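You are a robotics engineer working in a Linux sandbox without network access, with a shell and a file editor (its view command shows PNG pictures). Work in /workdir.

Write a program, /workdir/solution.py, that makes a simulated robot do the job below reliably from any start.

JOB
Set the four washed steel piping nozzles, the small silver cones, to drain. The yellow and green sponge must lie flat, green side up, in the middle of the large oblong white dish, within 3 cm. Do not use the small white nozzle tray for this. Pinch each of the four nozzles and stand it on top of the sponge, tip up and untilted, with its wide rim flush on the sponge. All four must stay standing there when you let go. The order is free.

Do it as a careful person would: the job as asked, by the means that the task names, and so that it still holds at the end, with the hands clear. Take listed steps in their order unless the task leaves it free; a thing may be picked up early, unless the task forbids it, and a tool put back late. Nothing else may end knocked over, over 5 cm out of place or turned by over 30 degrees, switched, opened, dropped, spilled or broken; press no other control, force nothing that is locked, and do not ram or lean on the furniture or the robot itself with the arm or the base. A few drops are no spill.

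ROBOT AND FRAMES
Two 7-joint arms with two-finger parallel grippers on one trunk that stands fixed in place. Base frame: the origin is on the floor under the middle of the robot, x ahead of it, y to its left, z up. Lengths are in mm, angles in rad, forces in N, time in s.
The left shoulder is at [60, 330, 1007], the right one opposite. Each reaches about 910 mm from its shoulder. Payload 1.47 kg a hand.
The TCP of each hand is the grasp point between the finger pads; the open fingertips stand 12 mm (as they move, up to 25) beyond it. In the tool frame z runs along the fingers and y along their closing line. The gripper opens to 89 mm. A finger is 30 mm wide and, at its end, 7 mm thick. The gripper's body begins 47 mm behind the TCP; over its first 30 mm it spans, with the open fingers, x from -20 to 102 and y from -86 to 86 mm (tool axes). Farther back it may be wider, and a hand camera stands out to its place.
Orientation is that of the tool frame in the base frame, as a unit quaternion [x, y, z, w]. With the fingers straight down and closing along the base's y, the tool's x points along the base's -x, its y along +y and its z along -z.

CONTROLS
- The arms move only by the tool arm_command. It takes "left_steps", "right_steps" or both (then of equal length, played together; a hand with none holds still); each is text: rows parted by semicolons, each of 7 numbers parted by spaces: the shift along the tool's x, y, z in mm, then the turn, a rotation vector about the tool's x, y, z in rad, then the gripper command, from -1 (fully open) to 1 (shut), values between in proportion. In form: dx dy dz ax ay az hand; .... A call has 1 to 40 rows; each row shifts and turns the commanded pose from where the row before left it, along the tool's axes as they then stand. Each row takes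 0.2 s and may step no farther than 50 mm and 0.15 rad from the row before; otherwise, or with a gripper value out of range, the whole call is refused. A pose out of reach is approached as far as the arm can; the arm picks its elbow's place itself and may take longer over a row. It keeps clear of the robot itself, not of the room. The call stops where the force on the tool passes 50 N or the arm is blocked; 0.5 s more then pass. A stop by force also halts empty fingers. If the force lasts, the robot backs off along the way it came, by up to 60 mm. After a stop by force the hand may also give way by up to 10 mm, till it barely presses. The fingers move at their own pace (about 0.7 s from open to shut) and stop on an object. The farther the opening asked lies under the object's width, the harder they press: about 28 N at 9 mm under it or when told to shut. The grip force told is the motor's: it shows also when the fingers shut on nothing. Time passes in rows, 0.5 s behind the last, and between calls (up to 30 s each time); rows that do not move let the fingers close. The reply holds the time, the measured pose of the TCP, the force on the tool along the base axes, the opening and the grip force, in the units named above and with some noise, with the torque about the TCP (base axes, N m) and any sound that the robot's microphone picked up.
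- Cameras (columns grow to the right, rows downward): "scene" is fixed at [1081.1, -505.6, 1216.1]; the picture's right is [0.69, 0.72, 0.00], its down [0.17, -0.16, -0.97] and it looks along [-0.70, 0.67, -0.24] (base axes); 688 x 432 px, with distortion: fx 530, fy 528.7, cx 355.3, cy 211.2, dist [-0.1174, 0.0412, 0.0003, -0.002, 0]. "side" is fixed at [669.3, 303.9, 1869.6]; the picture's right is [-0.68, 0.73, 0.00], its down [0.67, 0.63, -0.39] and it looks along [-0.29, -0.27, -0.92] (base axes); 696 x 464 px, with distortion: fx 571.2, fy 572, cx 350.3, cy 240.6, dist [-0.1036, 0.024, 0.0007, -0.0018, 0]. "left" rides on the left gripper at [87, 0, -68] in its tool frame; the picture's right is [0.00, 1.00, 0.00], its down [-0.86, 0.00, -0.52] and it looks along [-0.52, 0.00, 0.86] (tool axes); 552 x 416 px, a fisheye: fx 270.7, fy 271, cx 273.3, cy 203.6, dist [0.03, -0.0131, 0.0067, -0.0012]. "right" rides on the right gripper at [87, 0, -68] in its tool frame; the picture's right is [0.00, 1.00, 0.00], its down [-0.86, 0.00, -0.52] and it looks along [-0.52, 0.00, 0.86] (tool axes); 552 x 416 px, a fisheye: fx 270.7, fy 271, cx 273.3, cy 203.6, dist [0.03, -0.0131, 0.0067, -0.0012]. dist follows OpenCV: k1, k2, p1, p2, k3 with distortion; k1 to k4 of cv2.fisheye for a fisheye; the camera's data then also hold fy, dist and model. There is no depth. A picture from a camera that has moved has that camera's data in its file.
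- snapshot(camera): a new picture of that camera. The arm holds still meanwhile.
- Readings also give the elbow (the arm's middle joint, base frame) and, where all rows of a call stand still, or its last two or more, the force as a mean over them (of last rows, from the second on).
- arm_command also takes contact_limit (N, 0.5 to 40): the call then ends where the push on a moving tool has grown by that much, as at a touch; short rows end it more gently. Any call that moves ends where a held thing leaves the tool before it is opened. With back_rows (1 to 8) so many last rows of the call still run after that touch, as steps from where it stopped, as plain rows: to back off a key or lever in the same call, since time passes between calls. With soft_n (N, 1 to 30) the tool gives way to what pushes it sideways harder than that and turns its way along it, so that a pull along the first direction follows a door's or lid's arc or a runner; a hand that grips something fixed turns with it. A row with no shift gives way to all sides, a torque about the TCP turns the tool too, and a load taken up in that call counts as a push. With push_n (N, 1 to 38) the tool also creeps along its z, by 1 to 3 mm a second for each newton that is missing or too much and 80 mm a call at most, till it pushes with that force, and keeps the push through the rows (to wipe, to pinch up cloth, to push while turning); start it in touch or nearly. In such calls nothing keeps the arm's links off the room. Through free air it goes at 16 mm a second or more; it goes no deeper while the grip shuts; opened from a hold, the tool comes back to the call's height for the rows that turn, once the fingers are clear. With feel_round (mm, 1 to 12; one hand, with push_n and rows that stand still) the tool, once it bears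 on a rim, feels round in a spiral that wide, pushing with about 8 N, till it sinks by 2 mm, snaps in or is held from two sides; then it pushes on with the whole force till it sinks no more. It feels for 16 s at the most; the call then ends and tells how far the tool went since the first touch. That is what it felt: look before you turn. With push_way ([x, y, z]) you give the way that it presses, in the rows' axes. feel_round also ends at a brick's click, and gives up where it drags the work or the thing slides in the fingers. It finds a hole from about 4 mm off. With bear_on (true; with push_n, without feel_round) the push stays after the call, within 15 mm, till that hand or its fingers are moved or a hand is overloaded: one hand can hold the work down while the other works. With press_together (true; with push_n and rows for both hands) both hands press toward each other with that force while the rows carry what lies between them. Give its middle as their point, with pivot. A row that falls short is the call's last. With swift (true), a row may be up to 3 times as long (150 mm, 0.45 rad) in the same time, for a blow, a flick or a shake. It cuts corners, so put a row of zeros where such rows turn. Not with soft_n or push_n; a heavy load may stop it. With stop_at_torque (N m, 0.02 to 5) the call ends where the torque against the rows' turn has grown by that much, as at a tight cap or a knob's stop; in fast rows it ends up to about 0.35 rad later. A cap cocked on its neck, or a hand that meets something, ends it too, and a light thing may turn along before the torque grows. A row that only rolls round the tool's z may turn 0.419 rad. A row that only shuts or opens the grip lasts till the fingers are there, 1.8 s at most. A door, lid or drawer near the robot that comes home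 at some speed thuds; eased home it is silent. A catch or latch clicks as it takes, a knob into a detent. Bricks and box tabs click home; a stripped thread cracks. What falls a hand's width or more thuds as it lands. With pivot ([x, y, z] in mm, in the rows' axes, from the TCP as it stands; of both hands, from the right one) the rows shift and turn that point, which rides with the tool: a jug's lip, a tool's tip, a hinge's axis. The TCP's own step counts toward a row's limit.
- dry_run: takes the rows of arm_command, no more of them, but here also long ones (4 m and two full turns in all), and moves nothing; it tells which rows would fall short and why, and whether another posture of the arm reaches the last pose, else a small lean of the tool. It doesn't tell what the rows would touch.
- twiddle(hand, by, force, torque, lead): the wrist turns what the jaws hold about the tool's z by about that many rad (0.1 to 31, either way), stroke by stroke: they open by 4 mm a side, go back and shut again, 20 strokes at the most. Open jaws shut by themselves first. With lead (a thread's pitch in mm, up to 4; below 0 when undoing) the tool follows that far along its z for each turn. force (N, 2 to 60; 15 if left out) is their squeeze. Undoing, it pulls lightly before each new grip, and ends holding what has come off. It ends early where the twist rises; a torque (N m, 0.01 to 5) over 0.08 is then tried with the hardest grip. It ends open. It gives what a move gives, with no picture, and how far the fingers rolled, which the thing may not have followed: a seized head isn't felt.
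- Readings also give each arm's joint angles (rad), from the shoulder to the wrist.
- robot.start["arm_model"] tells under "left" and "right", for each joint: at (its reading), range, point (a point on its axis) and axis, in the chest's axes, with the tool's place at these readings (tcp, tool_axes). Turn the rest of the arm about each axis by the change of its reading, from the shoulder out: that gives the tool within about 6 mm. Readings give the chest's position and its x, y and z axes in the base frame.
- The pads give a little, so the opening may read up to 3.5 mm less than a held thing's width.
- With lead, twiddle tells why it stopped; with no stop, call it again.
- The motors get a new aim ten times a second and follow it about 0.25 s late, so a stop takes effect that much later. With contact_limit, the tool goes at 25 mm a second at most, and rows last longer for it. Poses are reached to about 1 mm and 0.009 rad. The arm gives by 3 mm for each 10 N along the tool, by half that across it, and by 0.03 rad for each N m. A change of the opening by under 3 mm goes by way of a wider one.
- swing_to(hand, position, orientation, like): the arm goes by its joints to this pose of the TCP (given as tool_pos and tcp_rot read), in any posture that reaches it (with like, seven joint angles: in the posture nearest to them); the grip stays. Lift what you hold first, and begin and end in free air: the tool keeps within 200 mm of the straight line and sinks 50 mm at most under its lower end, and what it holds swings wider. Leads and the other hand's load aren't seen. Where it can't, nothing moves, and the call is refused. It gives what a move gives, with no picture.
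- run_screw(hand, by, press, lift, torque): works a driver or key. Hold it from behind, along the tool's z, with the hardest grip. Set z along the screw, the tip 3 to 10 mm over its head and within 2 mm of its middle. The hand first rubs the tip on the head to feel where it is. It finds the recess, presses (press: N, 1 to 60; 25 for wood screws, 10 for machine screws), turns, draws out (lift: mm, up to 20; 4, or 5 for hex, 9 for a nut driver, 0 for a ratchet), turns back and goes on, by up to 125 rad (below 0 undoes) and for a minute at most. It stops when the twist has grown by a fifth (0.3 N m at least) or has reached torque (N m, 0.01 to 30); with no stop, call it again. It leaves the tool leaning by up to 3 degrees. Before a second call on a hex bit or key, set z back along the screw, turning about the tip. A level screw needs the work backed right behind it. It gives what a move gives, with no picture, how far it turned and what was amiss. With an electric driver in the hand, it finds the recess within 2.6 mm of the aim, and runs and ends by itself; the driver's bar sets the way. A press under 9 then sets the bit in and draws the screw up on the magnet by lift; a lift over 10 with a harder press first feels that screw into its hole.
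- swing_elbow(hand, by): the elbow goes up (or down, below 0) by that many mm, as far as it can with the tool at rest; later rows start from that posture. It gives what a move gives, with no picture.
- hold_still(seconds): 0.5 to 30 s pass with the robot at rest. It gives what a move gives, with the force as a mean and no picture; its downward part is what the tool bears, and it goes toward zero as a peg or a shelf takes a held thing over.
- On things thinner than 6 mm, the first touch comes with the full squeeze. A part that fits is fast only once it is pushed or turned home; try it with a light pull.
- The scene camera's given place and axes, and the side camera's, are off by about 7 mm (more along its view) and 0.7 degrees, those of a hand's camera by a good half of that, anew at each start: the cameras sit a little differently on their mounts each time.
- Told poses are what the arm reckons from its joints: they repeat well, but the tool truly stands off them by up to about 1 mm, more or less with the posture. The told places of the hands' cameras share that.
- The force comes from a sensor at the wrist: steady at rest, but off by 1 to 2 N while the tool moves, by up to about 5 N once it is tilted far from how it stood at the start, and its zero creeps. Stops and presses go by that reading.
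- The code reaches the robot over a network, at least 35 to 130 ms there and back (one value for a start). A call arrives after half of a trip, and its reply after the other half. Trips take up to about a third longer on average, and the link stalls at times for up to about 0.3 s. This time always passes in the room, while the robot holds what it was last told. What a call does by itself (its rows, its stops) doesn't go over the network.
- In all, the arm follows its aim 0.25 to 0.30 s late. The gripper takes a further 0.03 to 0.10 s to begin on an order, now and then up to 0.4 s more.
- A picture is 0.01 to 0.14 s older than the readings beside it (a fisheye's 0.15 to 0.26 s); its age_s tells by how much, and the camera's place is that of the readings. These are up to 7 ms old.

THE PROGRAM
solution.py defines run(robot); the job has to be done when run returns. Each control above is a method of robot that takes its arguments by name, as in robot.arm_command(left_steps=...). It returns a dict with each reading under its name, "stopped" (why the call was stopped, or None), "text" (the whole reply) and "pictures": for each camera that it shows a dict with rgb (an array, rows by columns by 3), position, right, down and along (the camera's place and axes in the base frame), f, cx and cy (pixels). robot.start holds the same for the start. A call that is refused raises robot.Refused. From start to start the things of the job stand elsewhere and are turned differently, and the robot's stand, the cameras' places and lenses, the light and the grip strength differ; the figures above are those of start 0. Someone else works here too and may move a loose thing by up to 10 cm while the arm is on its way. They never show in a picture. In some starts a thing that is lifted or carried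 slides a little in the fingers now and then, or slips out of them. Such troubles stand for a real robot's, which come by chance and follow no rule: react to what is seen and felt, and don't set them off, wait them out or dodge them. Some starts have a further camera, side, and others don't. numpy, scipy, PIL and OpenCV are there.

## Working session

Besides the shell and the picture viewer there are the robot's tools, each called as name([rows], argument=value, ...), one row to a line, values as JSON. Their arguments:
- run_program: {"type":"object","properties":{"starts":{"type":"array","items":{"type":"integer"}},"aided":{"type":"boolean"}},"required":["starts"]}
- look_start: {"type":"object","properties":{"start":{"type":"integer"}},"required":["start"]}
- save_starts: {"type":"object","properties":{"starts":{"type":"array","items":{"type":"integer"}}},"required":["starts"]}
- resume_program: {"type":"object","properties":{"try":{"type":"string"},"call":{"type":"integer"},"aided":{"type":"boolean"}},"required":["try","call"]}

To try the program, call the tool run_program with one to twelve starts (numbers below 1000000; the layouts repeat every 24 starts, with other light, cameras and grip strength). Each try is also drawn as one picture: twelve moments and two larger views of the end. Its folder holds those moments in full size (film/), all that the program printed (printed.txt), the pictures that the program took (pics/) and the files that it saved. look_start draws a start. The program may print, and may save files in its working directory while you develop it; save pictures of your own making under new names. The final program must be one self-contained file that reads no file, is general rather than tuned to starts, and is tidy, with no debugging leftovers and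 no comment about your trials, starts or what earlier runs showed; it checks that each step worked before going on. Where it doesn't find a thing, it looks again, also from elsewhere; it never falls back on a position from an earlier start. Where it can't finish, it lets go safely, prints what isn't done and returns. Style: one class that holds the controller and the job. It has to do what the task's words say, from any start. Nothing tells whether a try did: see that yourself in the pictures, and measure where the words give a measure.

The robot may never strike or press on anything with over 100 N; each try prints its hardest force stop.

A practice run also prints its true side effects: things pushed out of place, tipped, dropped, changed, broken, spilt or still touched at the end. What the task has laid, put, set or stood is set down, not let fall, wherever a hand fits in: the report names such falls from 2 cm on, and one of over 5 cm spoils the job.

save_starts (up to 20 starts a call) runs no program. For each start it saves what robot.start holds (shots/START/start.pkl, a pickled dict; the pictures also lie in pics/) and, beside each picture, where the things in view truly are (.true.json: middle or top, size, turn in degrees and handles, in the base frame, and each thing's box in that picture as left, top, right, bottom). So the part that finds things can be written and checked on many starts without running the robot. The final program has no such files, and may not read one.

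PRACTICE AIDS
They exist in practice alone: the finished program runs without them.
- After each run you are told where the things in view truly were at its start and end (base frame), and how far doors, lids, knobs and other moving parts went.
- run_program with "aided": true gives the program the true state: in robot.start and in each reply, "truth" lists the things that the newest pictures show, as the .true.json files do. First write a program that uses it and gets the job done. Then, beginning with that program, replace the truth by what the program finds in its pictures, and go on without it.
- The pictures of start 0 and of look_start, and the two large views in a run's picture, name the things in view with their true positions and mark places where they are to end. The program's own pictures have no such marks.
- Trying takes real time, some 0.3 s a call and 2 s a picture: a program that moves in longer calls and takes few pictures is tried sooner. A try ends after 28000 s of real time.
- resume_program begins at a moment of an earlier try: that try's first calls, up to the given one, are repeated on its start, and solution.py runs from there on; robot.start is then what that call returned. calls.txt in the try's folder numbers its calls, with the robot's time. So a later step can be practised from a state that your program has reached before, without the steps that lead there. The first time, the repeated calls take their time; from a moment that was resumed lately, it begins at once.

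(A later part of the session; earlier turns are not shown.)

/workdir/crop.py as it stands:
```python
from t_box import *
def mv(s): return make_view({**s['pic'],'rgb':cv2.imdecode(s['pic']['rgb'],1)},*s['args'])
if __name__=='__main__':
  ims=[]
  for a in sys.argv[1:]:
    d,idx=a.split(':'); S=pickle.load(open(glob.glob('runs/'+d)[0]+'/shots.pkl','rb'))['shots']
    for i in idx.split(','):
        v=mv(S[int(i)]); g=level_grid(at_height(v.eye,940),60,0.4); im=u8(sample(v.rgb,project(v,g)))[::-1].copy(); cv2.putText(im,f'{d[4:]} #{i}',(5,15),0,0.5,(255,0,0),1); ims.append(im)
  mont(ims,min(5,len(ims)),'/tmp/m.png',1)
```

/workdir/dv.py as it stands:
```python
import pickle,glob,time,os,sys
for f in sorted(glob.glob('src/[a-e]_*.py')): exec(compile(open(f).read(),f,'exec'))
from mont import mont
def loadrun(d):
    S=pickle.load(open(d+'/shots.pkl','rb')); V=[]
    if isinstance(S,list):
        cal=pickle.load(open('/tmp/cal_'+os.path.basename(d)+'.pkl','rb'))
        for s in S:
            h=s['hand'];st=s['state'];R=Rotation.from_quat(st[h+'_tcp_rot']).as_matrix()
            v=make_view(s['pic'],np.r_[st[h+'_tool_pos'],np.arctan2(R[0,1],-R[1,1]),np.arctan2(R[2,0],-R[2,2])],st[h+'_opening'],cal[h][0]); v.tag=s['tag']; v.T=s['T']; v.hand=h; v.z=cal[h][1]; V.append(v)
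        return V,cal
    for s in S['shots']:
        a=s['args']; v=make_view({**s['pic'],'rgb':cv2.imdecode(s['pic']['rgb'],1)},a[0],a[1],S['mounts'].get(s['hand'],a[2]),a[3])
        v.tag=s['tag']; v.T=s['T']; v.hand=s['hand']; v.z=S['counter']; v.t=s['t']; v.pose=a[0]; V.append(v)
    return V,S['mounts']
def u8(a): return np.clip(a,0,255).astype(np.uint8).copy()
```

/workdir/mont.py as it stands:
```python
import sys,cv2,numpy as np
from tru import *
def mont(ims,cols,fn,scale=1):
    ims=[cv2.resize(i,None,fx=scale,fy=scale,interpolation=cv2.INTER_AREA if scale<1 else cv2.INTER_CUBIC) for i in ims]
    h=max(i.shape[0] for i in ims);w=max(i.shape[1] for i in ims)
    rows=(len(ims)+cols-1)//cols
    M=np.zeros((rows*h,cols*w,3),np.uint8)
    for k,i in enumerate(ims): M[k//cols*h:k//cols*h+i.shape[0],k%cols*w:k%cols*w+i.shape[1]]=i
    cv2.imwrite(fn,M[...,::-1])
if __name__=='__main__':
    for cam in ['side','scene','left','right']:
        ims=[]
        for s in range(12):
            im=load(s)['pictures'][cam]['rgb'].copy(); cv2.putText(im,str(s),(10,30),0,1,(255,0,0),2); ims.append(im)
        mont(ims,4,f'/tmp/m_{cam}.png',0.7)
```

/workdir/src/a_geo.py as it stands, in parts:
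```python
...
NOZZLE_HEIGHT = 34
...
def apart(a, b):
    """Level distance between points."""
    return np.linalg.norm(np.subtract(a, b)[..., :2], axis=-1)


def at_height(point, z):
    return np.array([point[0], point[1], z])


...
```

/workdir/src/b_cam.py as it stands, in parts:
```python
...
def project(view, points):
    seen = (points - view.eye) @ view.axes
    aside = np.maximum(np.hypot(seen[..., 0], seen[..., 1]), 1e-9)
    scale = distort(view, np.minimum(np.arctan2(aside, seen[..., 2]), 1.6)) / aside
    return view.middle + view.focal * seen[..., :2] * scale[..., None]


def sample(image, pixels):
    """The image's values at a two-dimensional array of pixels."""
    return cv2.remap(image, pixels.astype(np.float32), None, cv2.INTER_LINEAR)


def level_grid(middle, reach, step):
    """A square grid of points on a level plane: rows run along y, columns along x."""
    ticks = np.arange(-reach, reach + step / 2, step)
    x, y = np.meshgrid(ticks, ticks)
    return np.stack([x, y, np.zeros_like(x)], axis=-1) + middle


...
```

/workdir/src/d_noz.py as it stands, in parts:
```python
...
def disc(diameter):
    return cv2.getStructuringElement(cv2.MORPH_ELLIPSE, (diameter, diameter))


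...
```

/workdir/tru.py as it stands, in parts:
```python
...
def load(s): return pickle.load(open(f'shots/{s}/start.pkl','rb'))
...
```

```bash
cd /workdir && cat t4.py t_box.py | head -80; python3 crop.py 021_start2:12,13,14 ; grep -n "nozzles on nozzle tray\|TROUBLE" runs/021_start2/log.txt | head -12
```

```text
from t_box import *
import dv
dv.LEAST=0.05
def mv(s): return make_view({**s['pic'],'rgb':cv2.imdecode(s['pic']['rgb'],1)},*s['args'])
for d in sorted(sum([glob.glob('runs/'+a) for a in sys.argv[1:]],[])):
    S=pickle.load(open(d+'/shots.pkl','rb')); V=S['shots']; idx=[i for i,v in enumerate(V) if v['tag']=='nozzles_on']; keys=[]; out=[]
    for k in range(0,len(idx)-1,2):
        ss=[V[i] for i in idx[k:k+2]]; T=ss[-1]['T']; c=at_height(np.mean([s['pic']['position'] for s in ss],axis=0),S['counter'])
        B=[tbox(T,s) for s in (SPONGE,DISH,TRAY)]; b=min(B[::2],key=lambda b:apart(b.top,c))
        N=[(n[:2],t['tilt'],np.array(t['centre'])) for n,t in T.items() if n.endswith('nozzle') and outside(b,np.array(t['centre']))<0]
        key=np.r_[c[:2]/3,np.concatenate([n[2][:2] for n in N]+[np.zeros(8)])[:8]]
        if any(np.abs(key-o).max()<5 for o in keys): continue
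        keys.append(key); L=[n for n in nozzles_seen([mv(s) for s in ss],B,c,80) if outside(b,n.middle)<0]
        for n in N:
            m=[l for l in L if apart(l.middle,n[2])<9 and l.fallen==(n[1]>45)]
            if not m: out.append('MISS#%d%s%d'%(idx[k],n[0],n[1]))
            elif m[0].fallen: out.append('%s:T%.2f'%(b.size.name[0],m[0].score))
        out+=['%s:F%s%.2f'%(b.size.name[0],'' if l.fallen else 'U#%d:'%idx[k],l.score) for l in L if not any(apart(l.middle,n[2])<9 and l.fallen==(n[1]>45) for n in N)]
    print(d[5:],len(keys),*out)
from dv import *
import sys
def tbox(T,size):
    if size is SPONGE:
        t=T['sponge']; c=np.array(t['corners'])[:,:2]; e=max([c[1]-c[0],c[2]-c[1]],key=np.linalg.norm)
        return Record(size=size,top=np.array([*t['centre'][:2],t['top_z']]),yaw=bearing(e))
    if size is DISH: t=T['coaster tray']; return Record(size=size,top=np.array(t['top'])+UP*16,yaw=t['yaw']*DEG)
    t=T['nozzle tray']; return Record(size=size,top=np.array(t['centre'])+UP*10,yaw=t['yaw']*DEG)
def err(b,t):
    if b is None: return 'NONE'
    return '%.1f,%.1f %.1fd s%.2f'%(*(b.top-t.top)[:2],wrap(b.yaw-t.yaw,np.pi)/DEG,b.support)
if __name__=='__main__':
  for d in sorted(glob.glob(sys.argv[1])):
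    V,cal=loadrun(d); print(d)
    for h in cal:
        vs=[v for v in V if v.tag=='survey' and v.hand==h]; t=time.time()
        print('  survey',[err(find_box(vs,s,vs[0].z+s.height),tbox(vs[0].T,s)) for s in (SPONGE,DISH,TRAY)],round(time.time()-t,1))
    for tags,s in [(['dish'],DISH),(['dishheld','dishheld2'],DISH),(['sponge','spongehover'],SPONGE),(['nozheld','nozheld2'],SPONGE),(['tray','nozhover'],TRAY)]:
        print('  ',tags[0],[err(find_box([v],s,v.z+tbox(v.T,s).top[2]-910),tbox(v.T,s)) for v in V if v.tag in tags][-4:])
28:   nozzles on nozzle tray [[-14.9, -0.1], [14.6, 0.2], [-44.7, 0.2]]
150:   nozzles on nozzle tray [[-15.0, -0.1], [14.8, 0.3], [-44.9, -0.0]]
271:   nozzles on nozzle tray [[-15.2, -0.3], [14.7, 0.3]]
406:   nozzles on nozzle tray [[14.6, 0.4]]
521:   nozzles on nozzle tray []
622:TROUBLE no further nozzle is to be seen
634:   nozzles on nozzle tray []
740:TROUBLE no further nozzle is to be seen
752:   nozzles on nozzle tray []
863:TROUBLE no further nozzle is to be seen
875:   nozzles on nozzle tray []
976:TROUBLE no further nozzle is to be seen
```

View /tmp/m.png

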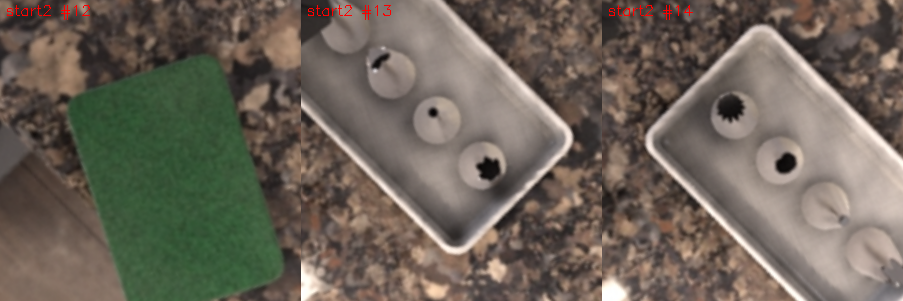

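```bash
cd /workdir && cat dv.py | head -30; cat > /tmp/q.py <<'E'
import sys; sys.path.insert(0,'/workdir')
from crop import *
S=pickle.load(open('runs/021_start2/shots.pkl','rb'))['shots']
view=mv(S[13]); floor=914
step, z = 0.5, floor + NOZZLE_HEIGHT - 1
grid = level_grid(at_height(view.eye, z), 0.45 * (view.eye[2] - z), step)
pixels = project(view, grid)
light = cv2.GaussianBlur(sample(view.rgb[..., 1], pixels), (0, 0), 1) + 3
dark = 1 - light / cv2.morphologyEx(light, cv2.MORPH_CLOSE, disc(31))
ims=[np.dstack([u8(x)]*3)[::-1] for x in (light,dark*255,(dark>0.6)*255.,(dark>0.75)*255.)]
mont(ims,4,'/tmp/m.png',1)
E
python3 /tmp/q.py
```

```text
import pickle,glob,time,os,sys
for f in sorted(glob.glob('src/[a-e]_*.py')): exec(compile(open(f).read(),f,'exec'))
from mont import mont
def loadrun(d):
    S=pickle.load(open(d+'/shots.pkl','rb')); V=[]
    if isinstance(S,list):
        cal=pickle.load(open('/tmp/cal_'+os.path.basename(d)+'.pkl','rb'))
        for s in S:
            h=s['hand'];st=s['state'];R=Rotation.from_quat(st[h+'_tcp_rot']).as_matrix()
            v=make_view(s['pic'],np.r_[st[h+'_tool_pos'],np.arctan2(R[0,1],-R[1,1]),np.arctan2(R[2,0],-R[2,2])],st[h+'_opening'],cal[h][0]); v.tag=s['tag']; v.T=s['T']; v.hand=h; v.z=cal[h][1]; V.append(v)
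        return V,cal
    for s in S['shots']:
        a=s['args']; v=make_view({**s['pic'],'rgb':cv2.imdecode(s['pic']['rgb'],1)},a[0],a[1],S['mounts'].get(s['hand'],a[2]),a[3])
        v.tag=s['tag']; v.T=s['T']; v.hand=s['hand']; v.z=S['counter']; v.t=s['t']; v.pose=a[0]; V.append(v)
    return V,S['mounts']
def u8(a): return np.clip(a,0,255).astype(np.uint8).copy()
```

View /tmp/m.png

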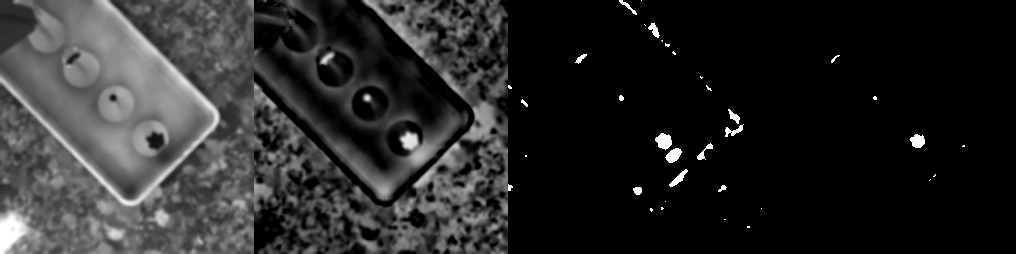

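```bash
cd /workdir && cat > t7.py <<'E'
from crop import *
import collections,gc
def tips(view,floor,ths):
    step, z = 0.5, floor + NOZZLE_HEIGHT - 1
    grid = level_grid(at_height(view.eye, z), 0.45 * (view.eye[2] - z), step)
    pixels = project(view, grid)
    light = cv2.GaussianBlur(sample(view.rgb[..., 1], pixels), (0, 0), 1) + 3
    dark = 1 - light / cv2.morphologyEx(light, cv2.MORPH_CLOSE, disc(31))
    free = cv2.erode(sample(view.free, pixels), disc(9), borderValue=0) > 0.99
    out={}
    for th in ths:
        labels, count = ndimage.label(cv2.dilate((dark > th).astype(np.uint8), disc(5))); t=[]
        for label in range(1, count + 1):
            hole = (labels == label) & (dark > th)
            middle, radius = cv2.minEnclosingCircle(grid[hole][:, :2].astype(np.float32))
            around = np.abs(apart(grid[..., :2], middle) - radius - 2) < 1
            if free[hole].all() and radius < 7 and light[hole].min() < 0.35 * np.percentile(light[around], 30): t.append(np.array(middle))
        out[th]=t
    return out
ths=(0.5,0.6,0.68,0.75,0.82); E=collections.defaultdict(list)
for d in sorted(sum([glob.glob('runs/'+a) for a in sys.argv[1:]],[])):
    V=pickle.load(open(d+'/shots.pkl','rb'))['shots']; V=[v for v in V if v['tag'] in('nozzles_on','stand_nozzle')][:26]
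    for s in V:
        v=None
        for floor in (914,946):
            N=[(n,np.array(t['centre'])) for n,t in s['T'].items() if n.endswith('nozzle') and t['tilt']<3 and abs(t['centre'][2]-17.5-floor)<4 and apart(t['centre'],s['pic']['position'])<26]
            if not N: continue
            v=v or mv(s); R=tips(v,floor,ths)
            for n,c in N:
                for th in ths: E[n,floor,th].append(min([apart(m,c[:2]) for m in R[th]]+[99]))
    del V; gc.collect()
for k in sorted({k[:2] for k in E}):
    print(k,len(E[(*k,0.6)]),*['| %.2f miss%d m%.1f x%.1f'%(th,(e>5).sum(),e[e<=5].mean(),e[e<=5].max()) for th in ths for e in [np.array(E[(*k,th)])]])
E
timeout 550 python3 t7.py '018*' '021*' '019*' '017*'
```

```text
('fluted nozzle', 914) 51 | 0.50 miss3 m1.4 x2.9 | 0.60 miss0 m1.4 x2.8 | 0.68 miss0 m1.5 x2.8 | 0.75 miss0 m1.5 x2.9 | 0.82 miss0 m1.6 x3.1
('fluted nozzle', 946) 31 | 0.50 miss0 m1.2 x2.1 | 0.60 miss0 m1.2 x1.9 | 0.68 miss0 m1.2 x2.0 | 0.75 miss0 m1.2 x1.9 | 0.82 miss0 m1.2 x1.9
('leaf nozzle', 914) 69 | 0.50 miss0 m1.3 x3.1 | 0.60 miss0 m1.3 x3.0 | 0.68 miss0 m1.3 x3.2 | 0.75 miss0 m1.3 x3.2 | 0.82 miss0 m1.3 x3.3
('leaf nozzle', 946) 19 | 0.50 miss0 m1.6 x2.9 | 0.60 miss0 m1.6 x2.9 | 0.68 miss0 m1.6 x3.0 | 0.75 miss0 m1.6 x2.9 | 0.82 miss0 m1.6 x3.0
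('round nozzle', 914) 93 | 0.50 miss0 m1.2 x3.2 | 0.60 miss0 m1.2 x3.0 | 0.68 miss0 m1.2 x3.1 | 0.75 miss0 m1.2 x3.0 | 0.82 miss0 m1.2 x3.0
('round nozzle', 946) 9 | 0.50 miss0 m1.5 x2.2 | 0.60 miss0 m1.4 x2.2 | 0.68 miss0 m1.5 x2.3 | 0.75 miss0 m1.5 x2.3 | 0.82 miss3 m1.4 x2.2
('star nozzle', 914) 92 | 0.50 miss9 m1.4 x2.6 | 0.60 miss5 m1.5 x2.6 | 0.68 miss0 m1.4 x2.5 | 0.75 miss0 m1.5 x2.7 | 0.82 miss0 m1.5 x2.6
```

```bash
cd /workdir && grep -n "sponge'" runs/021_start3/log.txt | head -8 | cut -c1-220; n=$(grep -n "set_down.*sponge'" runs/021_start3/log.txt | sed -n 1,9p | cut -d: -f1 | tr '\n' ' '); echo $n; grep -n "PLAN\|TROUBLE" runs/021_start3/log.txt | head -20 | cut -c1-140
```

```text
35:    80.5 carry r 640 106 973.8 h39 l15 e2.3 F 0.0 op 53.5 5.1 J0.7,0.7,-0.2  ('sponge', [642, 107, 956], None)
37:    84.2 set_down r 640 106 946.5 h39 l15 e4.6 F 1.7 op 54.0 5.8 J0.7,0.8,-0.2 stopped in row 14 (right hand): the forc ('sponge', [641, 107, 930], None)
57:   120.7 set_down r 648 130 983.1 h39 l18 e1.3 F 0.4 op 16.8 14.4 J0.6,0.8,0.2 stopped in row 3 (right hand): the force ('sponge', [640, 88, 930], None) ('fluted n', [650, 131, 963], 13)
58:   121.9 set_down r 648 130 982.9 h39 l18  F 0.2 op 26.0 0.0 J0.6,0.8,0.2  ('sponge', [640, 85, 930], None) ('fluted n', [654, 139, 959], 18)
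109:   217.3 carry r 638 103 980.7 h54 l45 e0.8 F 0.0 op 53.5 4.1 J0.0,0.6,0.7  ('sponge', [643, 109, 962], None)
111:   220.7 set_down r 638 101 955.7 h54 l45 e12.4 F 2.3 op 53.5 5.0 J0.0,0.6,0.7 stopped in row 14 (right hand): the forc ('sponge', [644, 108, 939], None)
112:   221.9 set_down r 637 102 954.7 h54 l45  F 0.2 op 79.5 0.0 J0.0,0.6,0.7  ('sponge', [647, 107, 940], None)
168:   315.7 take r 621 162 962.4 h-15 l30 e0.6 F 0.6 op 18.0 0.1 J0.8,0.9,0.2  ('sponge', [654, 103, 937], None)
37 57 58 111 112 200
31:PLAN lean 15 off [-5.8  0.  29.5] pick cost 1.6 tw -46 place cost 2.2 tw 2 lean 15  0.0s
51:PLAN lean 6 off [-5.1  0.  35.1] pick cost 5.5 tw -63 place cost 7.2 tw 1 lean 18  0.4s
105:PLAN lean 45 off [-18.2   0.   26.1] pick cost 1.4 tw -8 place cost 17.1 tw 17 lean 45  0.1s
137:TROUBLE the hand has no room or reach for a grip
166:PLAN lean 30 off [-10.2   0.   49.5] pick cost 26.1 tw -56 place cost 0.0 tw 1 lean 30  0.4s
170:TROUBLE nothing is between the fingers
194:PLAN lean 6 off [-1.1  0.  35.5] pick cost 1.6 tw -45 place cost 7.2 tw 0 lean 18  0.3s
224:PLAN lean 6 off [-1.1  0.  35.5] pick cost 1.5 tw -42 place cost 8.4 tw 34 lean 18  0.4s
229:TROUBLE nothing is between the fingers
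274:TROUBLE the nozzle is no longer where it was
317:TROUBLE the hand has no room or reach for a grip
360:TROUBLE the hand has no room or reach for a grip
```

```bash
cd /workdir && sed -n 50,64p runs/021_start3/log.txt | cut -c1-230; sed -n 194,204p runs/021_start3/log.txt | cut -c1-230; for s in 2 6 11 20 21; do grep -h -A1 "set_down.* e" runs/021_start$s/log.txt | grep "stopped" | cut -c1-200; done; grep -v "^Looking" runs/021_start3/printed.txt | head; ls runs/021_start3
```

```text
   103.1 look r 434 -210 1000.3 h18 l15 e0.3 F 0.3 op 88.8 0.0 J0.7,-0.5,-0.3 
PLAN lean 6 off [-5.1  0.  35.1] pick cost 5.5 tw -63 place cost 7.2 tw 1 lean 18  0.4s
   106.5 take r 498 -190 989.0 h-45 l6 e0.4 F 0.3 op 26.8 0.0 J0.5,-0.1,-0.1 
   108.7 take r 498 -190 949.4 h-45 l6 e0.1 F 0.5 op 26.8 0.1 J0.5,-0.0,-0.1 
   110.1 take r 498 -190 949.4 h-45 l6  F 0.4 op 17.2 16.9 J0.5,-0.0,-0.1 
   117.7 carry r 648 130 995.5 h39 l18 e1.6 F 0.3 op 16.8 14.1 J0.6,0.8,0.2  ('fluted n', [650, 130, 976], 12)
   119.2 set_down r 648 130 986.0 h39 l18 e0.2 F 0.4 op 16.8 15.0 J0.6,0.8,0.2  ('fluted n', [650, 131, 966], 12)
   120.7 set_down r 648 130 983.1 h39 l18 e1.3 F 0.4 op 16.8 14.4 J0.6,0.8,0.2 stopped in row 3 (right hand): the force ('sponge', [640, 88, 930], None) ('fluted n', [650, 131, 963], 13)
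   121.9 set_down r 648 130 982.9 h39 l18  F 0.2 op 26.0 0.0 J0.6,0.8,0.2  ('sponge', [640, 85, 930], None) ('fluted n', [654, 139, 959], 18)
   123.3 set_down r 642 125 1026.2 h39 l18 e0.6 F -0.3 op 26.0 0.0 J0.6,0.8,0.2  ('fluted n', [630, 150, 922], 99)
   124.9 look r 620 90 1038.4 h37 l30 e0.4 F 0.1 op 88.8 0.1 J0.5,0.4,0.2 
   notice #24 dish (array([652.4, 115.2, 930. ]), np.float64(68.7)) 0.0s
   126.4 look r 623 92 1018.1 h37 l30 e0.7 F 0.0 op 88.8 0.1 J0.5,0.4,0.2 
   127.6 look r 592 68 1018.0 h37 l30 e0.6 F 0.3 op 88.8 0.0 J0.5,0.3,0.2 
   notice #26 sponge (array([639.1,  84.8, 946. ]), np.float64(387.5)) 0.0s
PLAN lean 6 off [-1.1  0.  35.5] pick cost 1.6 tw -45 place cost 7.2 tw 0 lean 18  0.3s
   360.8 take r 517 -208 989.2 h-30 l6 e1.0 F 0.8 op 26.5 0.1 J-0.4,-0.1,0.7 
   363.0 take r 516 -209 949.0 h-30 l6 e0.5 F 0.8 op 26.5 0.1 J-0.4,-0.0,0.7 
   364.2 take r 516 -209 949.1 h-30 l6  F 0.8 op 16.8 16.6 J-0.4,-0.0,0.7  ('leaf noz', [518, -211, 931], 0)
   371.8 carry r 652 124 998.1 h38 l18 e2.2 F 0.7 op 16.0 14.3 J0.3,0.9,0.8  ('leaf noz', [657, 129, 979], 12)
   373.7 set_down r 651 126 985.2 h38 l18 e0.4 F 1.1 op 16.0 14.2 J0.3,0.9,0.8  ('leaf noz', [657, 130, 966], 12)
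   375.1 set_down r 652 126 982.7 h38 l18 e1.8 F 1.1 op 16.0 14.5 J0.3,0.9,0.8 stopped in row 3 (right hand): the force ('sponge', [654, 101, 930], None) ('leaf noz', [657, 130, 964], 12)
   376.3 set_down r 652 126 982.6 h38 l18  F 0.8 op 26.5 0.0 J0.3,0.9,0.8  ('leaf noz', [661, 134, 963], 0)
   377.7 set_down r 644 122 1026.4 h38 l18 e1.4 F 0.7 op 26.5 0.2 J0.3,0.9,0.8 
   379.3 look r 620 91 1037.6 h37 l30 e0.9 F 0.5 op 88.8 0.1 J-0.0,0.6,0.9 
   notice #105 dish (array([652.7, 114.6, 930. ]), np.float64(68.6)) 0.0s
   339.2 set_down r 568 173 946.4 h48 l15 e4.5 F 1.3 op 53.3 5.8 J1.0,0.7,-0.3 stopped in row 14 (right hand): the forc ('sponge', [570, 176, 930], None)
   618.4 set_down r 569 195 984.3 h47 l14 e3.1 F -0.6 op 16.7 27.9 J0.8,0.8,0.0 stopped in row 3 (right hand): the force
   910.3 set_down r 584 166 978.2 h77 l14 e0.9 F -0.8 op 18.0 19.0 J0.6,0.8,0.1 stopped in row 4 (right hand): the force ('leaf noz', [585, 170, 964], 9) ('fluted n', [578, 200, 963], 0)
  1172.5 set_down r 550 175 979.0 h14 l10 e1.2 F -0.6 op 16.1 16.1 J0.9,0.8,-0.1 stopped in row 4 (right hand): the force ('round no', [554, 176, 963], 4)
    64.2 set_down l 774 196 946.4 h-38 l15 e4.2 F 1.1 op 53.1 5.7 J0.4,0.9,-0.6 stopped in row 14 (left hand): the force ('sponge', [777, 194, 930], None)
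   100.4 set_down l 799 190 984.7 h-8 l18 e1.6 F -1.0 op 16.3 22.4 J0.5,0.9,-0.7 stopped in row 3 (left hand): the force  ('fluted n', [804, 190, 965], 8)
   170.6 set_down l 762 169 982.4 h38 l26 e2.4 F 0.3 op 12.5 9.9 J0.8,0.9,-1.0 stopped in row 3 (left hand): the force 
   206.5 set_down l 732 202 981.4 h-7 l30 e1.0 F -0.5 op 15.2 16.0 J0.8,0.5,-0.7 stopped in row 3 (left hand): the force  ('star noz', [745, 200, 963], 1)
    68.7 set_down l 680 -92 948.1 h-31 l20 e5.5 F 1.2 op 53.2 5.3 J0.4,0.8,0.4 stopped in row 14 (left hand): the force ('sponge', [683, -94, 932], None)
   103.2 set_down l 705 -93 983.7 h-31 l22 e1.7 F 0.4 op 16.8 28.0 J0.4,0.9,0.4 stopped in row 3 (left hand): the force  ('fluted n', [709, -96, 965], 12)
   135.4 set_down l 669 -106 981.9 h-16 l18 e1.8 F 0.4 op 15.5 18.0 J0.5,0.9,0.4 stopped in row 4 (left hand): the force  ('leaf noz', [679, -109, 965], 12)
    67.0 set_down l 792 14 948.0 h-29 l30 e5.2 F 1.9 op 53.3 6.1 J0.5,0.9,-0.1 stopped in row 14 (left hand): the force ('sponge', [796, 12, 932], None)
   101.8 set_down l 814 18 983.9 h-28 l34 e1.9 F 0.7 op 16.6 14.7 J0.5,0.9,-0.1 stopped in row 4 (left hand): the force  ('fluted n', [823, 13, 966], 12)
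   134.1 set_down l 782 4 982.8 h-28 l26 e2.6 F 0.5 op 15.5 22.3 J0.5,0.9,-0.1 stopped in row 3 (left hand): the force 
   166.9 set_down l 784 38 982.4 h-44 l26 e1.4 F 0.8 op 15.1 15.2 J0.3,0.9,-0.0 stopped in row 3 (left hand): the force  ('round no', [791, 31, 965], 12) ('leaf noz', [797, -2, 965], 1)
    85.0 set_down r 724 -75 947.2 h47 l15 e5.6 F 1.6 op 52.8 5.7 J0.6,0.8,-0.5 stopped in row 14 (right hand): the forc ('sponge', [727, -73, 930], None)
   162.4 set_down r 735 -85 980.7 h62 l14 e0.7 F 0.1 op 16.8 27.6 J0.2,0.8,0.2 stopped in row 4 (right hand): the force ('leaf noz', [740, -77, 964], 8)
Not done: 3 of the nozzles do not stand on the sponge.
calls.txt
film
film.png
log.txt
pics
printed.txt
shots.pkl
solution.py
```

```bash
cd /workdir && for d in runs/01[5-9]_* runs/02*; do [ -f $d/log.txt ] && grep -B2 -A3 "TROUBLE nothing is between" $d/log.txt | awk -v d=$d '{print}' | sed 's/ F [-0-9.]* op/ op/; s/J[-0-9.,]*//; s/stopped in row/row/' | cut -c1-170 | sed "1s|^|== $d\n|" | grep -v notice | head -14; done
```

```text
== runs/018_start0
   120.5 take l 511 -73 945.0 h-45 l6  op 18.0 13.7  
   122.3 carry l 523 -56 975.3 h-43 l7 e189.6 op 12.4 0.0  row 6 (left hand): the held t ('leaf noz', [523, -68, 931], 0)
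TROUBLE nothing is between the fingers
   123.5 recover l 525 -54 974.4 h-43 l7  op 28.4 0.0  
   125.2 recover l 525 -54 1024.0 h-43 l7 e0.5 op 28.4 0.1  
   127.4 look l 666 27 1037.4 h-27 l30 e0.6 op 88.4 0.1  
== runs/018_start4
   228.0 take l 499 8 946.0 h-45 l6  op 18.5 16.7   ('fluted n', [496, 9, 931], 1)
   230.3 carry l 518 61 972.7 h-39 l6 e116.7 op 12.0 0.4  row 8 (left hand): the held t ('round no', [542, -9, 931], 0) ('leaf noz', [525, 14, 931], 0) ('fluted n', [519,
TROUBLE nothing is between the fingers
   231.5 recover l 518 59 973.2 h-40 l6  op 27.5 0.1  
   233.1 recover l 518 60 1024.7 h-40 l6 e0.6 op 27.5 0.0  
   235.3 look l 560 144 1037.2 h-20 l30 e1.0 op 88.4 0.1  
== runs/019_start12
   129.4 take l 506 -52 958.9 h-30 l6 e0.8 op 25.6 0.1  
   130.9 take l 506 -52 959.1 h-30 l6  op 10.4 0.1   ('leaf noz', [498, -47, 923], 96)
TROUBLE nothing is between the fingers
   132.3 recover l 506 -52 959.1 h-30 l6  op 27.6 0.0   ('leaf noz', [496, -50, 921], 101)
   134.1 recover l 506 -52 1025.2 h-30 l6 e0.4 op 27.6 0.1  
   136.6 look l 508 101 1127.9 h-27 l30 e1.3 op 88.7 0.0  
== runs/019_start5
   114.0 take l 581 -77 951.0 h-45 l6  op 15.6 11.4  
   116.4 carry l 590 -9 981.2 h-40 l6 e255.5 op 10.8 0.1  row 9 (left hand): the held t ('leaf noz', [584, -54, 931], 0)
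TROUBLE nothing is between the fingers
   117.6 recover l 590 -9 981.3 h-41 l6  op 27.6 0.1  
   119.0 recover l 590 -9 1025.7 h-41 l6 e0.2 op 27.6 0.1  
   121.0 look l 578 -82 986.5 h-38 l30 e0.8 op 88.4 0.0  
== runs/019_start9
   130.7 take l 471 -160 970.1 h-60 l6 e0.5 op 21.9 0.0  
   131.9 take l 471 -160 970.2 h-60 l6  op 6.5 0.1  
TROUBLE nothing is between the fingers
   133.0 recover l 471 -160 970.2 h-60 l6  op 27.5 0.0  
   134.6 recover l 471 -160 1024.3 h-60 l6 e0.9 op 27.5 0.1  
   137.3 look l 464 -6 1128.5 h-40 l30 e0.7 op 88.8 0.0  
== runs/020_start9
   297.3 take l 432 -115 937.1 h-36 l-0  op 21.6 27.4  
   299.4 carry l 433 -95 973.9 h-25 l0 e89.6 op 14.3 0.0  row 7 (left hand): the held t ('fluted n', [428, -87, 918], 99)
TROUBLE nothing is between the fingers
   300.6 recover l 434 -95 974.5 h-24 l0  op 27.5 0.0  
   302.2 recover l 434 -95 1024.7 h-25 l0 e0.1 op 27.5 0.1  
   304.8 look l 439 149 1051.6 h-26 l15 e0.3 op 88.8 0.1  
== runs/021_start10
   283.2 take r 660 -223 944.5 h-44 l6  op 18.2 15.7  
   287.2 carry r 620 -134 976.5 h18 l6 e195.0 op 12.5 0.0  row 17 (right hand): the held ('star noz', [616, -152, 921], 100)
TROUBLE nothing is between the fingers
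   288.4 recover r 620 -135 977.3 h18 l6  op 28.4 0.2  
   289.8 recover r 620 -135 1024.0 h18 l6 e0.3 op 28.4 0.0  
   292.2 look r 570 65 1037.7 h38 l30 e0.3 op 88.8 0.1  
--
   311.7 take r 612 -151 939.2 h36 l0  op 38.3 27.2   ('star noz', [614, -150, 922], 100) ('nozzle t', [624, -199, 920], 0)
   314.8 carry r 587 -66 970.8 h18 l-0 e3.8 op 30.0 0.1  row 13 (right hand): the held ('star noz', [609, -110, 921], 100) ('nozzle t', [606, -153, 920], 0)
TROUBLE nothing is between the fingers
   315.8 recover r 588 -66 971.1 h18 l0  op 30.0 0.1  
   317.4 recover r 587 -67 1024.1 h18 l-0 e0.7 op 30.0 0.1  
   319.6 look r 571 65 1038.4 h38 l30 e0.8 op 88.8 0.0  
== runs/021_start3
   315.7 take r 621 162 962.4 h-15 l30 e0.6 op 18.0 0.1   ('sponge', [654, 103, 937], None)
   316.9 take r 621 162 962.4 h-15 l30  op 2.5 0.0  
TROUBLE nothing is between the fingers
   318.1 recover r 621 162 962.4 h-15 l30  op 28.5 0.1   ('sponge', [655, 103, 930], None)
   319.9 recover r 620 162 1025.0 h-15 l30 e0.7 op 28.5 0.1  
   322.5 look r 619 89 1038.7 h37 l30 e1.0 op 88.8 0.0  
--
   420.6 take r 538 -231 949.5 h-30 l6  op 16.0 13.3  
   422.9 carry r 563 -184 981.4 h-19 l7 e294.2 op 10.5 0.0  row 8 (right hand): the held  ('round no', [543, -224, 931], 0)
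TROUBLE nothing is between the fingers
   424.1 recover r 563 -185 981.6 h-19 l7  op 28.5 0.1  
   425.5 recover r 563 -184 1025.6 h-19 l7 e0.6 op 28.5 0.0  
   428.5 untwist r 480 -100 1199.9 h29 l17 e0.3 op 28.5 0.2  
```

```bash
cd /workdir && grep -B7 -m1 "TROUBLE nothing" runs/019_start12/log.txt | cut -c1-200; grep -B7 -m1 "TROUBLE nothing" runs/019_start9/log.txt | cut -c1-200; sed -n 232,275p runs/021_start3/log.txt | grep -v " look " | cut -c1-200; sed -n 272,274p runs/021_start3/log.txt | cut -c1-200
```

```text
   122.9 look l 477 -35 985.9 h-42 l30 e1.2 F 0.1 op 88.7 0.2 J0.0,-0.0,0.7 
   notice #18 nozzle tray (array([525.6, -83.5, 929.8]), np.float64(-45.0)) 0.0s
   nozzles on nozzle tray [[-29.4, 10.9, 'L'], [44.5, 0.2], [14.5, 0.1]]
PLAN lean 6 off [ 2.9  0.  35.9] pick cost 1.6 tw 10 place cost 0.2 tw -6 lean 6  0.1s
   127.0 take l 506 -52 1000.1 h-30 l6 e0.8 F 0.3 op 25.6 0.1 J0.2,0.4,0.7 
   129.4 take l 506 -52 958.9 h-30 l6 e0.8 F 0.1 op 25.6 0.1 J0.1,0.4,0.7 
   130.9 take l 506 -52 959.1 h-30 l6  F 0.4 op 10.4 0.1 J0.1,0.4,0.7  ('leaf noz', [498, -47, 923], 96)
TROUBLE nothing is between the fingers
   124.4 look l 447 -134 986.0 h-50 l30 e0.2 F 0.2 op 88.3 0.1 J0.6,0.1,0.3 
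   notice #18 nozzle tray (array([ 492.2, -185.5,  930.2]), np.float64(-44.9)) 0.0s
   nozzles on nozzle tray [[-30.3, 2.2, 'L'], [14.7, 0.4], [44.7, 0.2]]
PLAN lean 6 off [-2.1  0.  45.4] pick cost 0.6 tw -10 place cost 0.1 tw -2 lean 6  0.2s
   128.5 take l 471 -161 1009.7 h-60 l6 e0.6 F 0.4 op 22.4 0.1 J0.7,0.5,0.3 
   130.7 take l 471 -160 970.1 h-60 l6 e0.5 F 0.5 op 21.9 0.0 J0.7,0.5,0.3 
   131.9 take l 471 -160 970.2 h-60 l6  F 0.6 op 6.5 0.1 J0.7,0.5,0.3 
TROUBLE nothing is between the fingers
   428.5 untwist r 480 -100 1199.9 h29 l17 e0.3 F 1.1 op 28.5 0.2 J-1.3,0.4,2.1 
   notice #119 dish (array([652.7, 115.2, 930. ]), np.float64(68.7)) 0.0s
   notice #121 sponge (array([653.2, 100.8, 946. ]), np.float64(413.7)) 0.0s
   nozzles on sponge [[29.9, 13.1]]
   notice #123 nozzle tray (array([ 529., -221.,  930.]), np.float64(-44.9)) 0.0s
   nozzles on nozzle tray [[11.6, 7.6], [44.6, 0.1]]
   strays #127 [622. 153.] (225, 125) []
   strays #131 [ 563. -184.] (225, 125) []
   strays #135 [668. 155.] (225, 125) []
   strays #139 [637.  75.] (225, 125) []
   strays #143 [571. 217.] (225, 125) [([632.4, 151.7, 914.0], 'L96', 0.26)]
   strays #147 [632. 152.] (185, 50) [([622.9, 152.7, 914.0], 'L78', 0.28)]
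TROUBLE the nozzle is no longer where it was
   520.8 recover r 520 -259 987.8 h9 l30  F 1.2 op 88.8 0.0 J0.3,-0.3,-0.2 
   strays #147 [632. 152.] (185, 50) [([622.9, 152.7, 914.0], 'L78', 0.28)]
   519.7 look r 520 -260 987.6 h9 l30 e1.8 F 1.3 op 88.8 0.0 J0.3,-0.3,-0.2 
TROUBLE the nozzle is no longer where it was
```

```bash
cd /workdir && grep -n "PLAN\|TROUBLE\|SHORT\|untwist" runs/021_start10/log.txt | head -14 | cut -c1-250; n=$(grep -n -m1 "tw 119" runs/021_start10/log.txt | cut -d: -f1); sed -n "$((n-4)),$((n+14))p" runs/021_start10/log.txt | cut -c1-170; python3 - <<'E'
import pickle
s=pickle.load(open('/workdir/shots/0/start.pkl','rb'))
for h in ('right',):
    m=s['arm_model'][h]; print(m)
E
```

```text
31:PLAN lean 15 off [-5.8  0.  29.5] pick cost 0.1 tw 3 place cost 0.0 tw -1 lean 15  0.0s
51:PLAN lean 6 off [ 3.3  0.  31.9] pick cost 6.2 tw 119 place cost 3.3 tw -2 lean 10  0.2s
56:SHORT [ 6.0660e+02 -1.6920e+02  9.7679e+02  2.3600e+00  1.0000e-01] [6.0938e+02 1.1205e+02 9.9231e+02 6.4000e-01 1.7000e-01] ['right hand out of reach, approached as far as the arm can: row 23 (row 23: joint 1 at its end (1 is at the shoulder); sh
58:SHORT [6.0800e+02 3.8700e+01 9.9656e+02 1.5400e+00 1.4000e-01] [6.0928e+02 1.1196e+02 9.9629e+02 6.4000e-01 1.7000e-01] ['right hand out of reach, approached as far as the arm can: row 7 (row 7: joint 1 at its end (1 is at the shoulder); short by 
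60:SHORT [6.3940e+02 2.5400e+01 9.8043e+02 1.2900e+00 1.6000e-01] [6.0928e+02 1.1196e+02 9.9628e+02 6.4000e-01 1.7000e-01] ['right hand out of reach, approached as far as the arm can: row 2 (row 2: joint 1 at its end (1 is at the shoulder); short by 
62:SHORT [6.4280e+02 2.3500e+01 9.8043e+02 1.2600e+00 1.6000e-01] [6.0928e+02 1.1196e+02 9.9628e+02 6.4000e-01 1.7000e-01] ['right hand out of reach, approached as far as the arm can: row 2 (row 2: joint 1 at its end (1 is at the shoulder); short by 
63:TROUBLE the load cannot be brought to its place
65:SHORT [6.46000e+02 2.16000e+01 1.01976e+03 1.24000e+00 1.60000e-01] [ 6.06040e+02 -1.69050e+02  1.01976e+03  2.36000e+00  1.00000e-01] ['right hand out of reach, approached as far as the arm can: row 1 (row 1: joint 1 at its end (1 is at the shoul
70:SHORT [6.45700e+02 2.07000e+01 1.02433e+03 1.23000e+00 1.60000e-01] [6.45700e+02 2.07000e+01 1.02433e+03 1.23000e+00 1.60000e-01] ['right hand out of reach, approached as far as the arm can: row 5 (row 5: joint 1 at its end (1 is at the shoulder);
71:   131.5 untwist r 480 -100 1199.4 h29 l18 e0.8 F -0.2 op 28.1 0.1 J2.0,-0.6,-1.0 
93:PLAN lean 6 off [ 3.3  0.  31.9] pick cost 3.9 tw -31 place cost 3.3 tw -2 lean 10  0.1s
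113:PLAN lean 6 off [ 3.3  0.  31.9] pick cost 1.7 tw -45 place cost 1.1 tw 31 lean 6  0.1s
133:PLAN lean 6 off [ 3.3  0.  31.9] pick cost 1.6 tw -42 place cost 1.1 tw -32 lean 6  0.1s
153:PLAN lean 6 off [ 3.3  0.  31.9] pick cost 4.1 tw -55 place cost 1.1 tw 31 lean 6  0.1s
    97.8 look r 574 -187 985.5 h15 l30 e0.5 F -0.1 op 88.8 0.0 J1.2,-0.2,-0.9 
   notice #21 nozzle tray (array([ 633. , -196.3,  929.3]), np.float64(-44.9)) 0.0s
   nozzles on nozzle tray [[-15.3, -0.0], [44.8, -0.0], [14.6, 0.0], [-44.4, 0.1]]
   102.0 look r 563 -178 986.0 h17 l30 e0.8 F -0.3 op 88.8 0.1 J1.2,-0.2,-0.9 
PLAN lean 6 off [ 3.3  0.  31.9] pick cost 6.2 tw 119 place cost 3.3 tw -2 lean 10  0.2s
   106.6 take r 606 -169 984.5 h135 l6 e0.6 F -0.1 op 27.7 0.1 J2.5,-0.7,-1.9 
   108.8 take r 607 -169 945.5 h135 l6 e1.0 F 0.1 op 27.7 0.1 J2.5,-0.7,-2.0 
   110.0 take r 607 -169 945.5 h135 l6  F 0.1 op 18.2 15.8 J2.5,-0.7,-1.9 
   115.4 carry r 608 39 992.6 h88 l8 e73.4 F -0.1 op 16.5 12.3 J3.1,-1.1,-1.6  ('fluted n', [608, 47, 974], 3)
SHORT [ 6.0660e+02 -1.6920e+02  9.7679e+02  2.3600e+00  1.0000e-01] [6.0938e+02 1.1205e+02 9.9231e+02 6.4000e-01 1.7000e-01] ['right hand out of reach, approached as far 
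   117.7 carry r 639 25 980.0 h74 l9 e93.1 F -0.1 op 16.5 12.2 J3.1,-1.2,-1.6  ('fluted n', [642, 34, 961], 4)
SHORT [6.0800e+02 3.8700e+01 9.9656e+02 1.5400e+00 1.4000e-01] [6.0928e+02 1.1196e+02 9.9629e+02 6.4000e-01 1.7000e-01] ['right hand out of reach, approached as far as th
   118.8 carry r 643 24 979.9 h72 l9 e96.0 F -0.1 op 16.5 12.3 J3.1,-1.2,-1.6  ('fluted n', [645, 32, 961], 4)
SHORT [6.3940e+02 2.5400e+01 9.8043e+02 1.2900e+00 1.6000e-01] [6.0928e+02 1.1196e+02 9.9628e+02 6.4000e-01 1.7000e-01] ['right hand out of reach, approached as far as th
   120.0 carry r 646 22 980.3 h71 l9 e98.8 F -0.3 op 16.5 11.4 J3.1,-1.2,-1.6  ('fluted n', [648, 30, 961], 4)
SHORT [6.4280e+02 2.3500e+01 9.8043e+02 1.2600e+00 1.6000e-01] [6.0928e+02 1.1196e+02 9.9628e+02 6.4000e-01 1.7000e-01] ['right hand out of reach, approached as far as th
TROUBLE the load cannot be brought to its place
   120.8 recover r 646 20 984.3 h71 l9 e196.6 F -0.4 op 16.5 12.1 J3.1,-1.2,-1.6  ('fluted n', [649, 28, 965], 4)
SHORT [6.46000e+02 2.16000e+01 1.01976e+03 1.24000e+00 1.60000e-01] [ 6.06040e+02 -1.69050e+02  1.01976e+03  2.36000e+00  1.00000e-01] ['right hand out of reach, approach
{'at': [0.72065, -0.17122, -0.09111, 1.45979, -0.0171, 1.85214, -2.51484], 'range': [[-3.05433, 3.05433], [-2.02458, 2.05949], [-3.05433, 3.05433], [-0.05236, 3.15905], [-3.05433, 3.05433], [-1.65806, 3.10669], [-3.05433, 3.05433]], 'point': [[60.0, -330.0, 0.0], [60.0, -330.0, 0.0], [22.5, -362.9, 288.7], [64.4, -332.5, 297.6], [314.2, -153.3, 467.2], [314.2, -153.3, 467.2], [375.8, -108.8, 370.2]], 'axis': [[0.0, 0.0, 1.0], [-0.6599, 0.7513, 0.0], [-0.128, -0.1124, 0.9854], [-0.5898, 0.8074, 0.0155], [0.7782, 0.5632, 0.2778], [-0.5861, 0.8103, -0.0009], [0.0006, -0.0007, -1.0]], 'slides': [False, False, False, False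, False, False, False], 'tcp': [375.9, -108.9, 220.4], 'tool_axes': [[-1.0, 0.0005, -0.0006], [0.0005, 1.0, -0.0007], [0.0006, -0.0007, -1.0]]}
```

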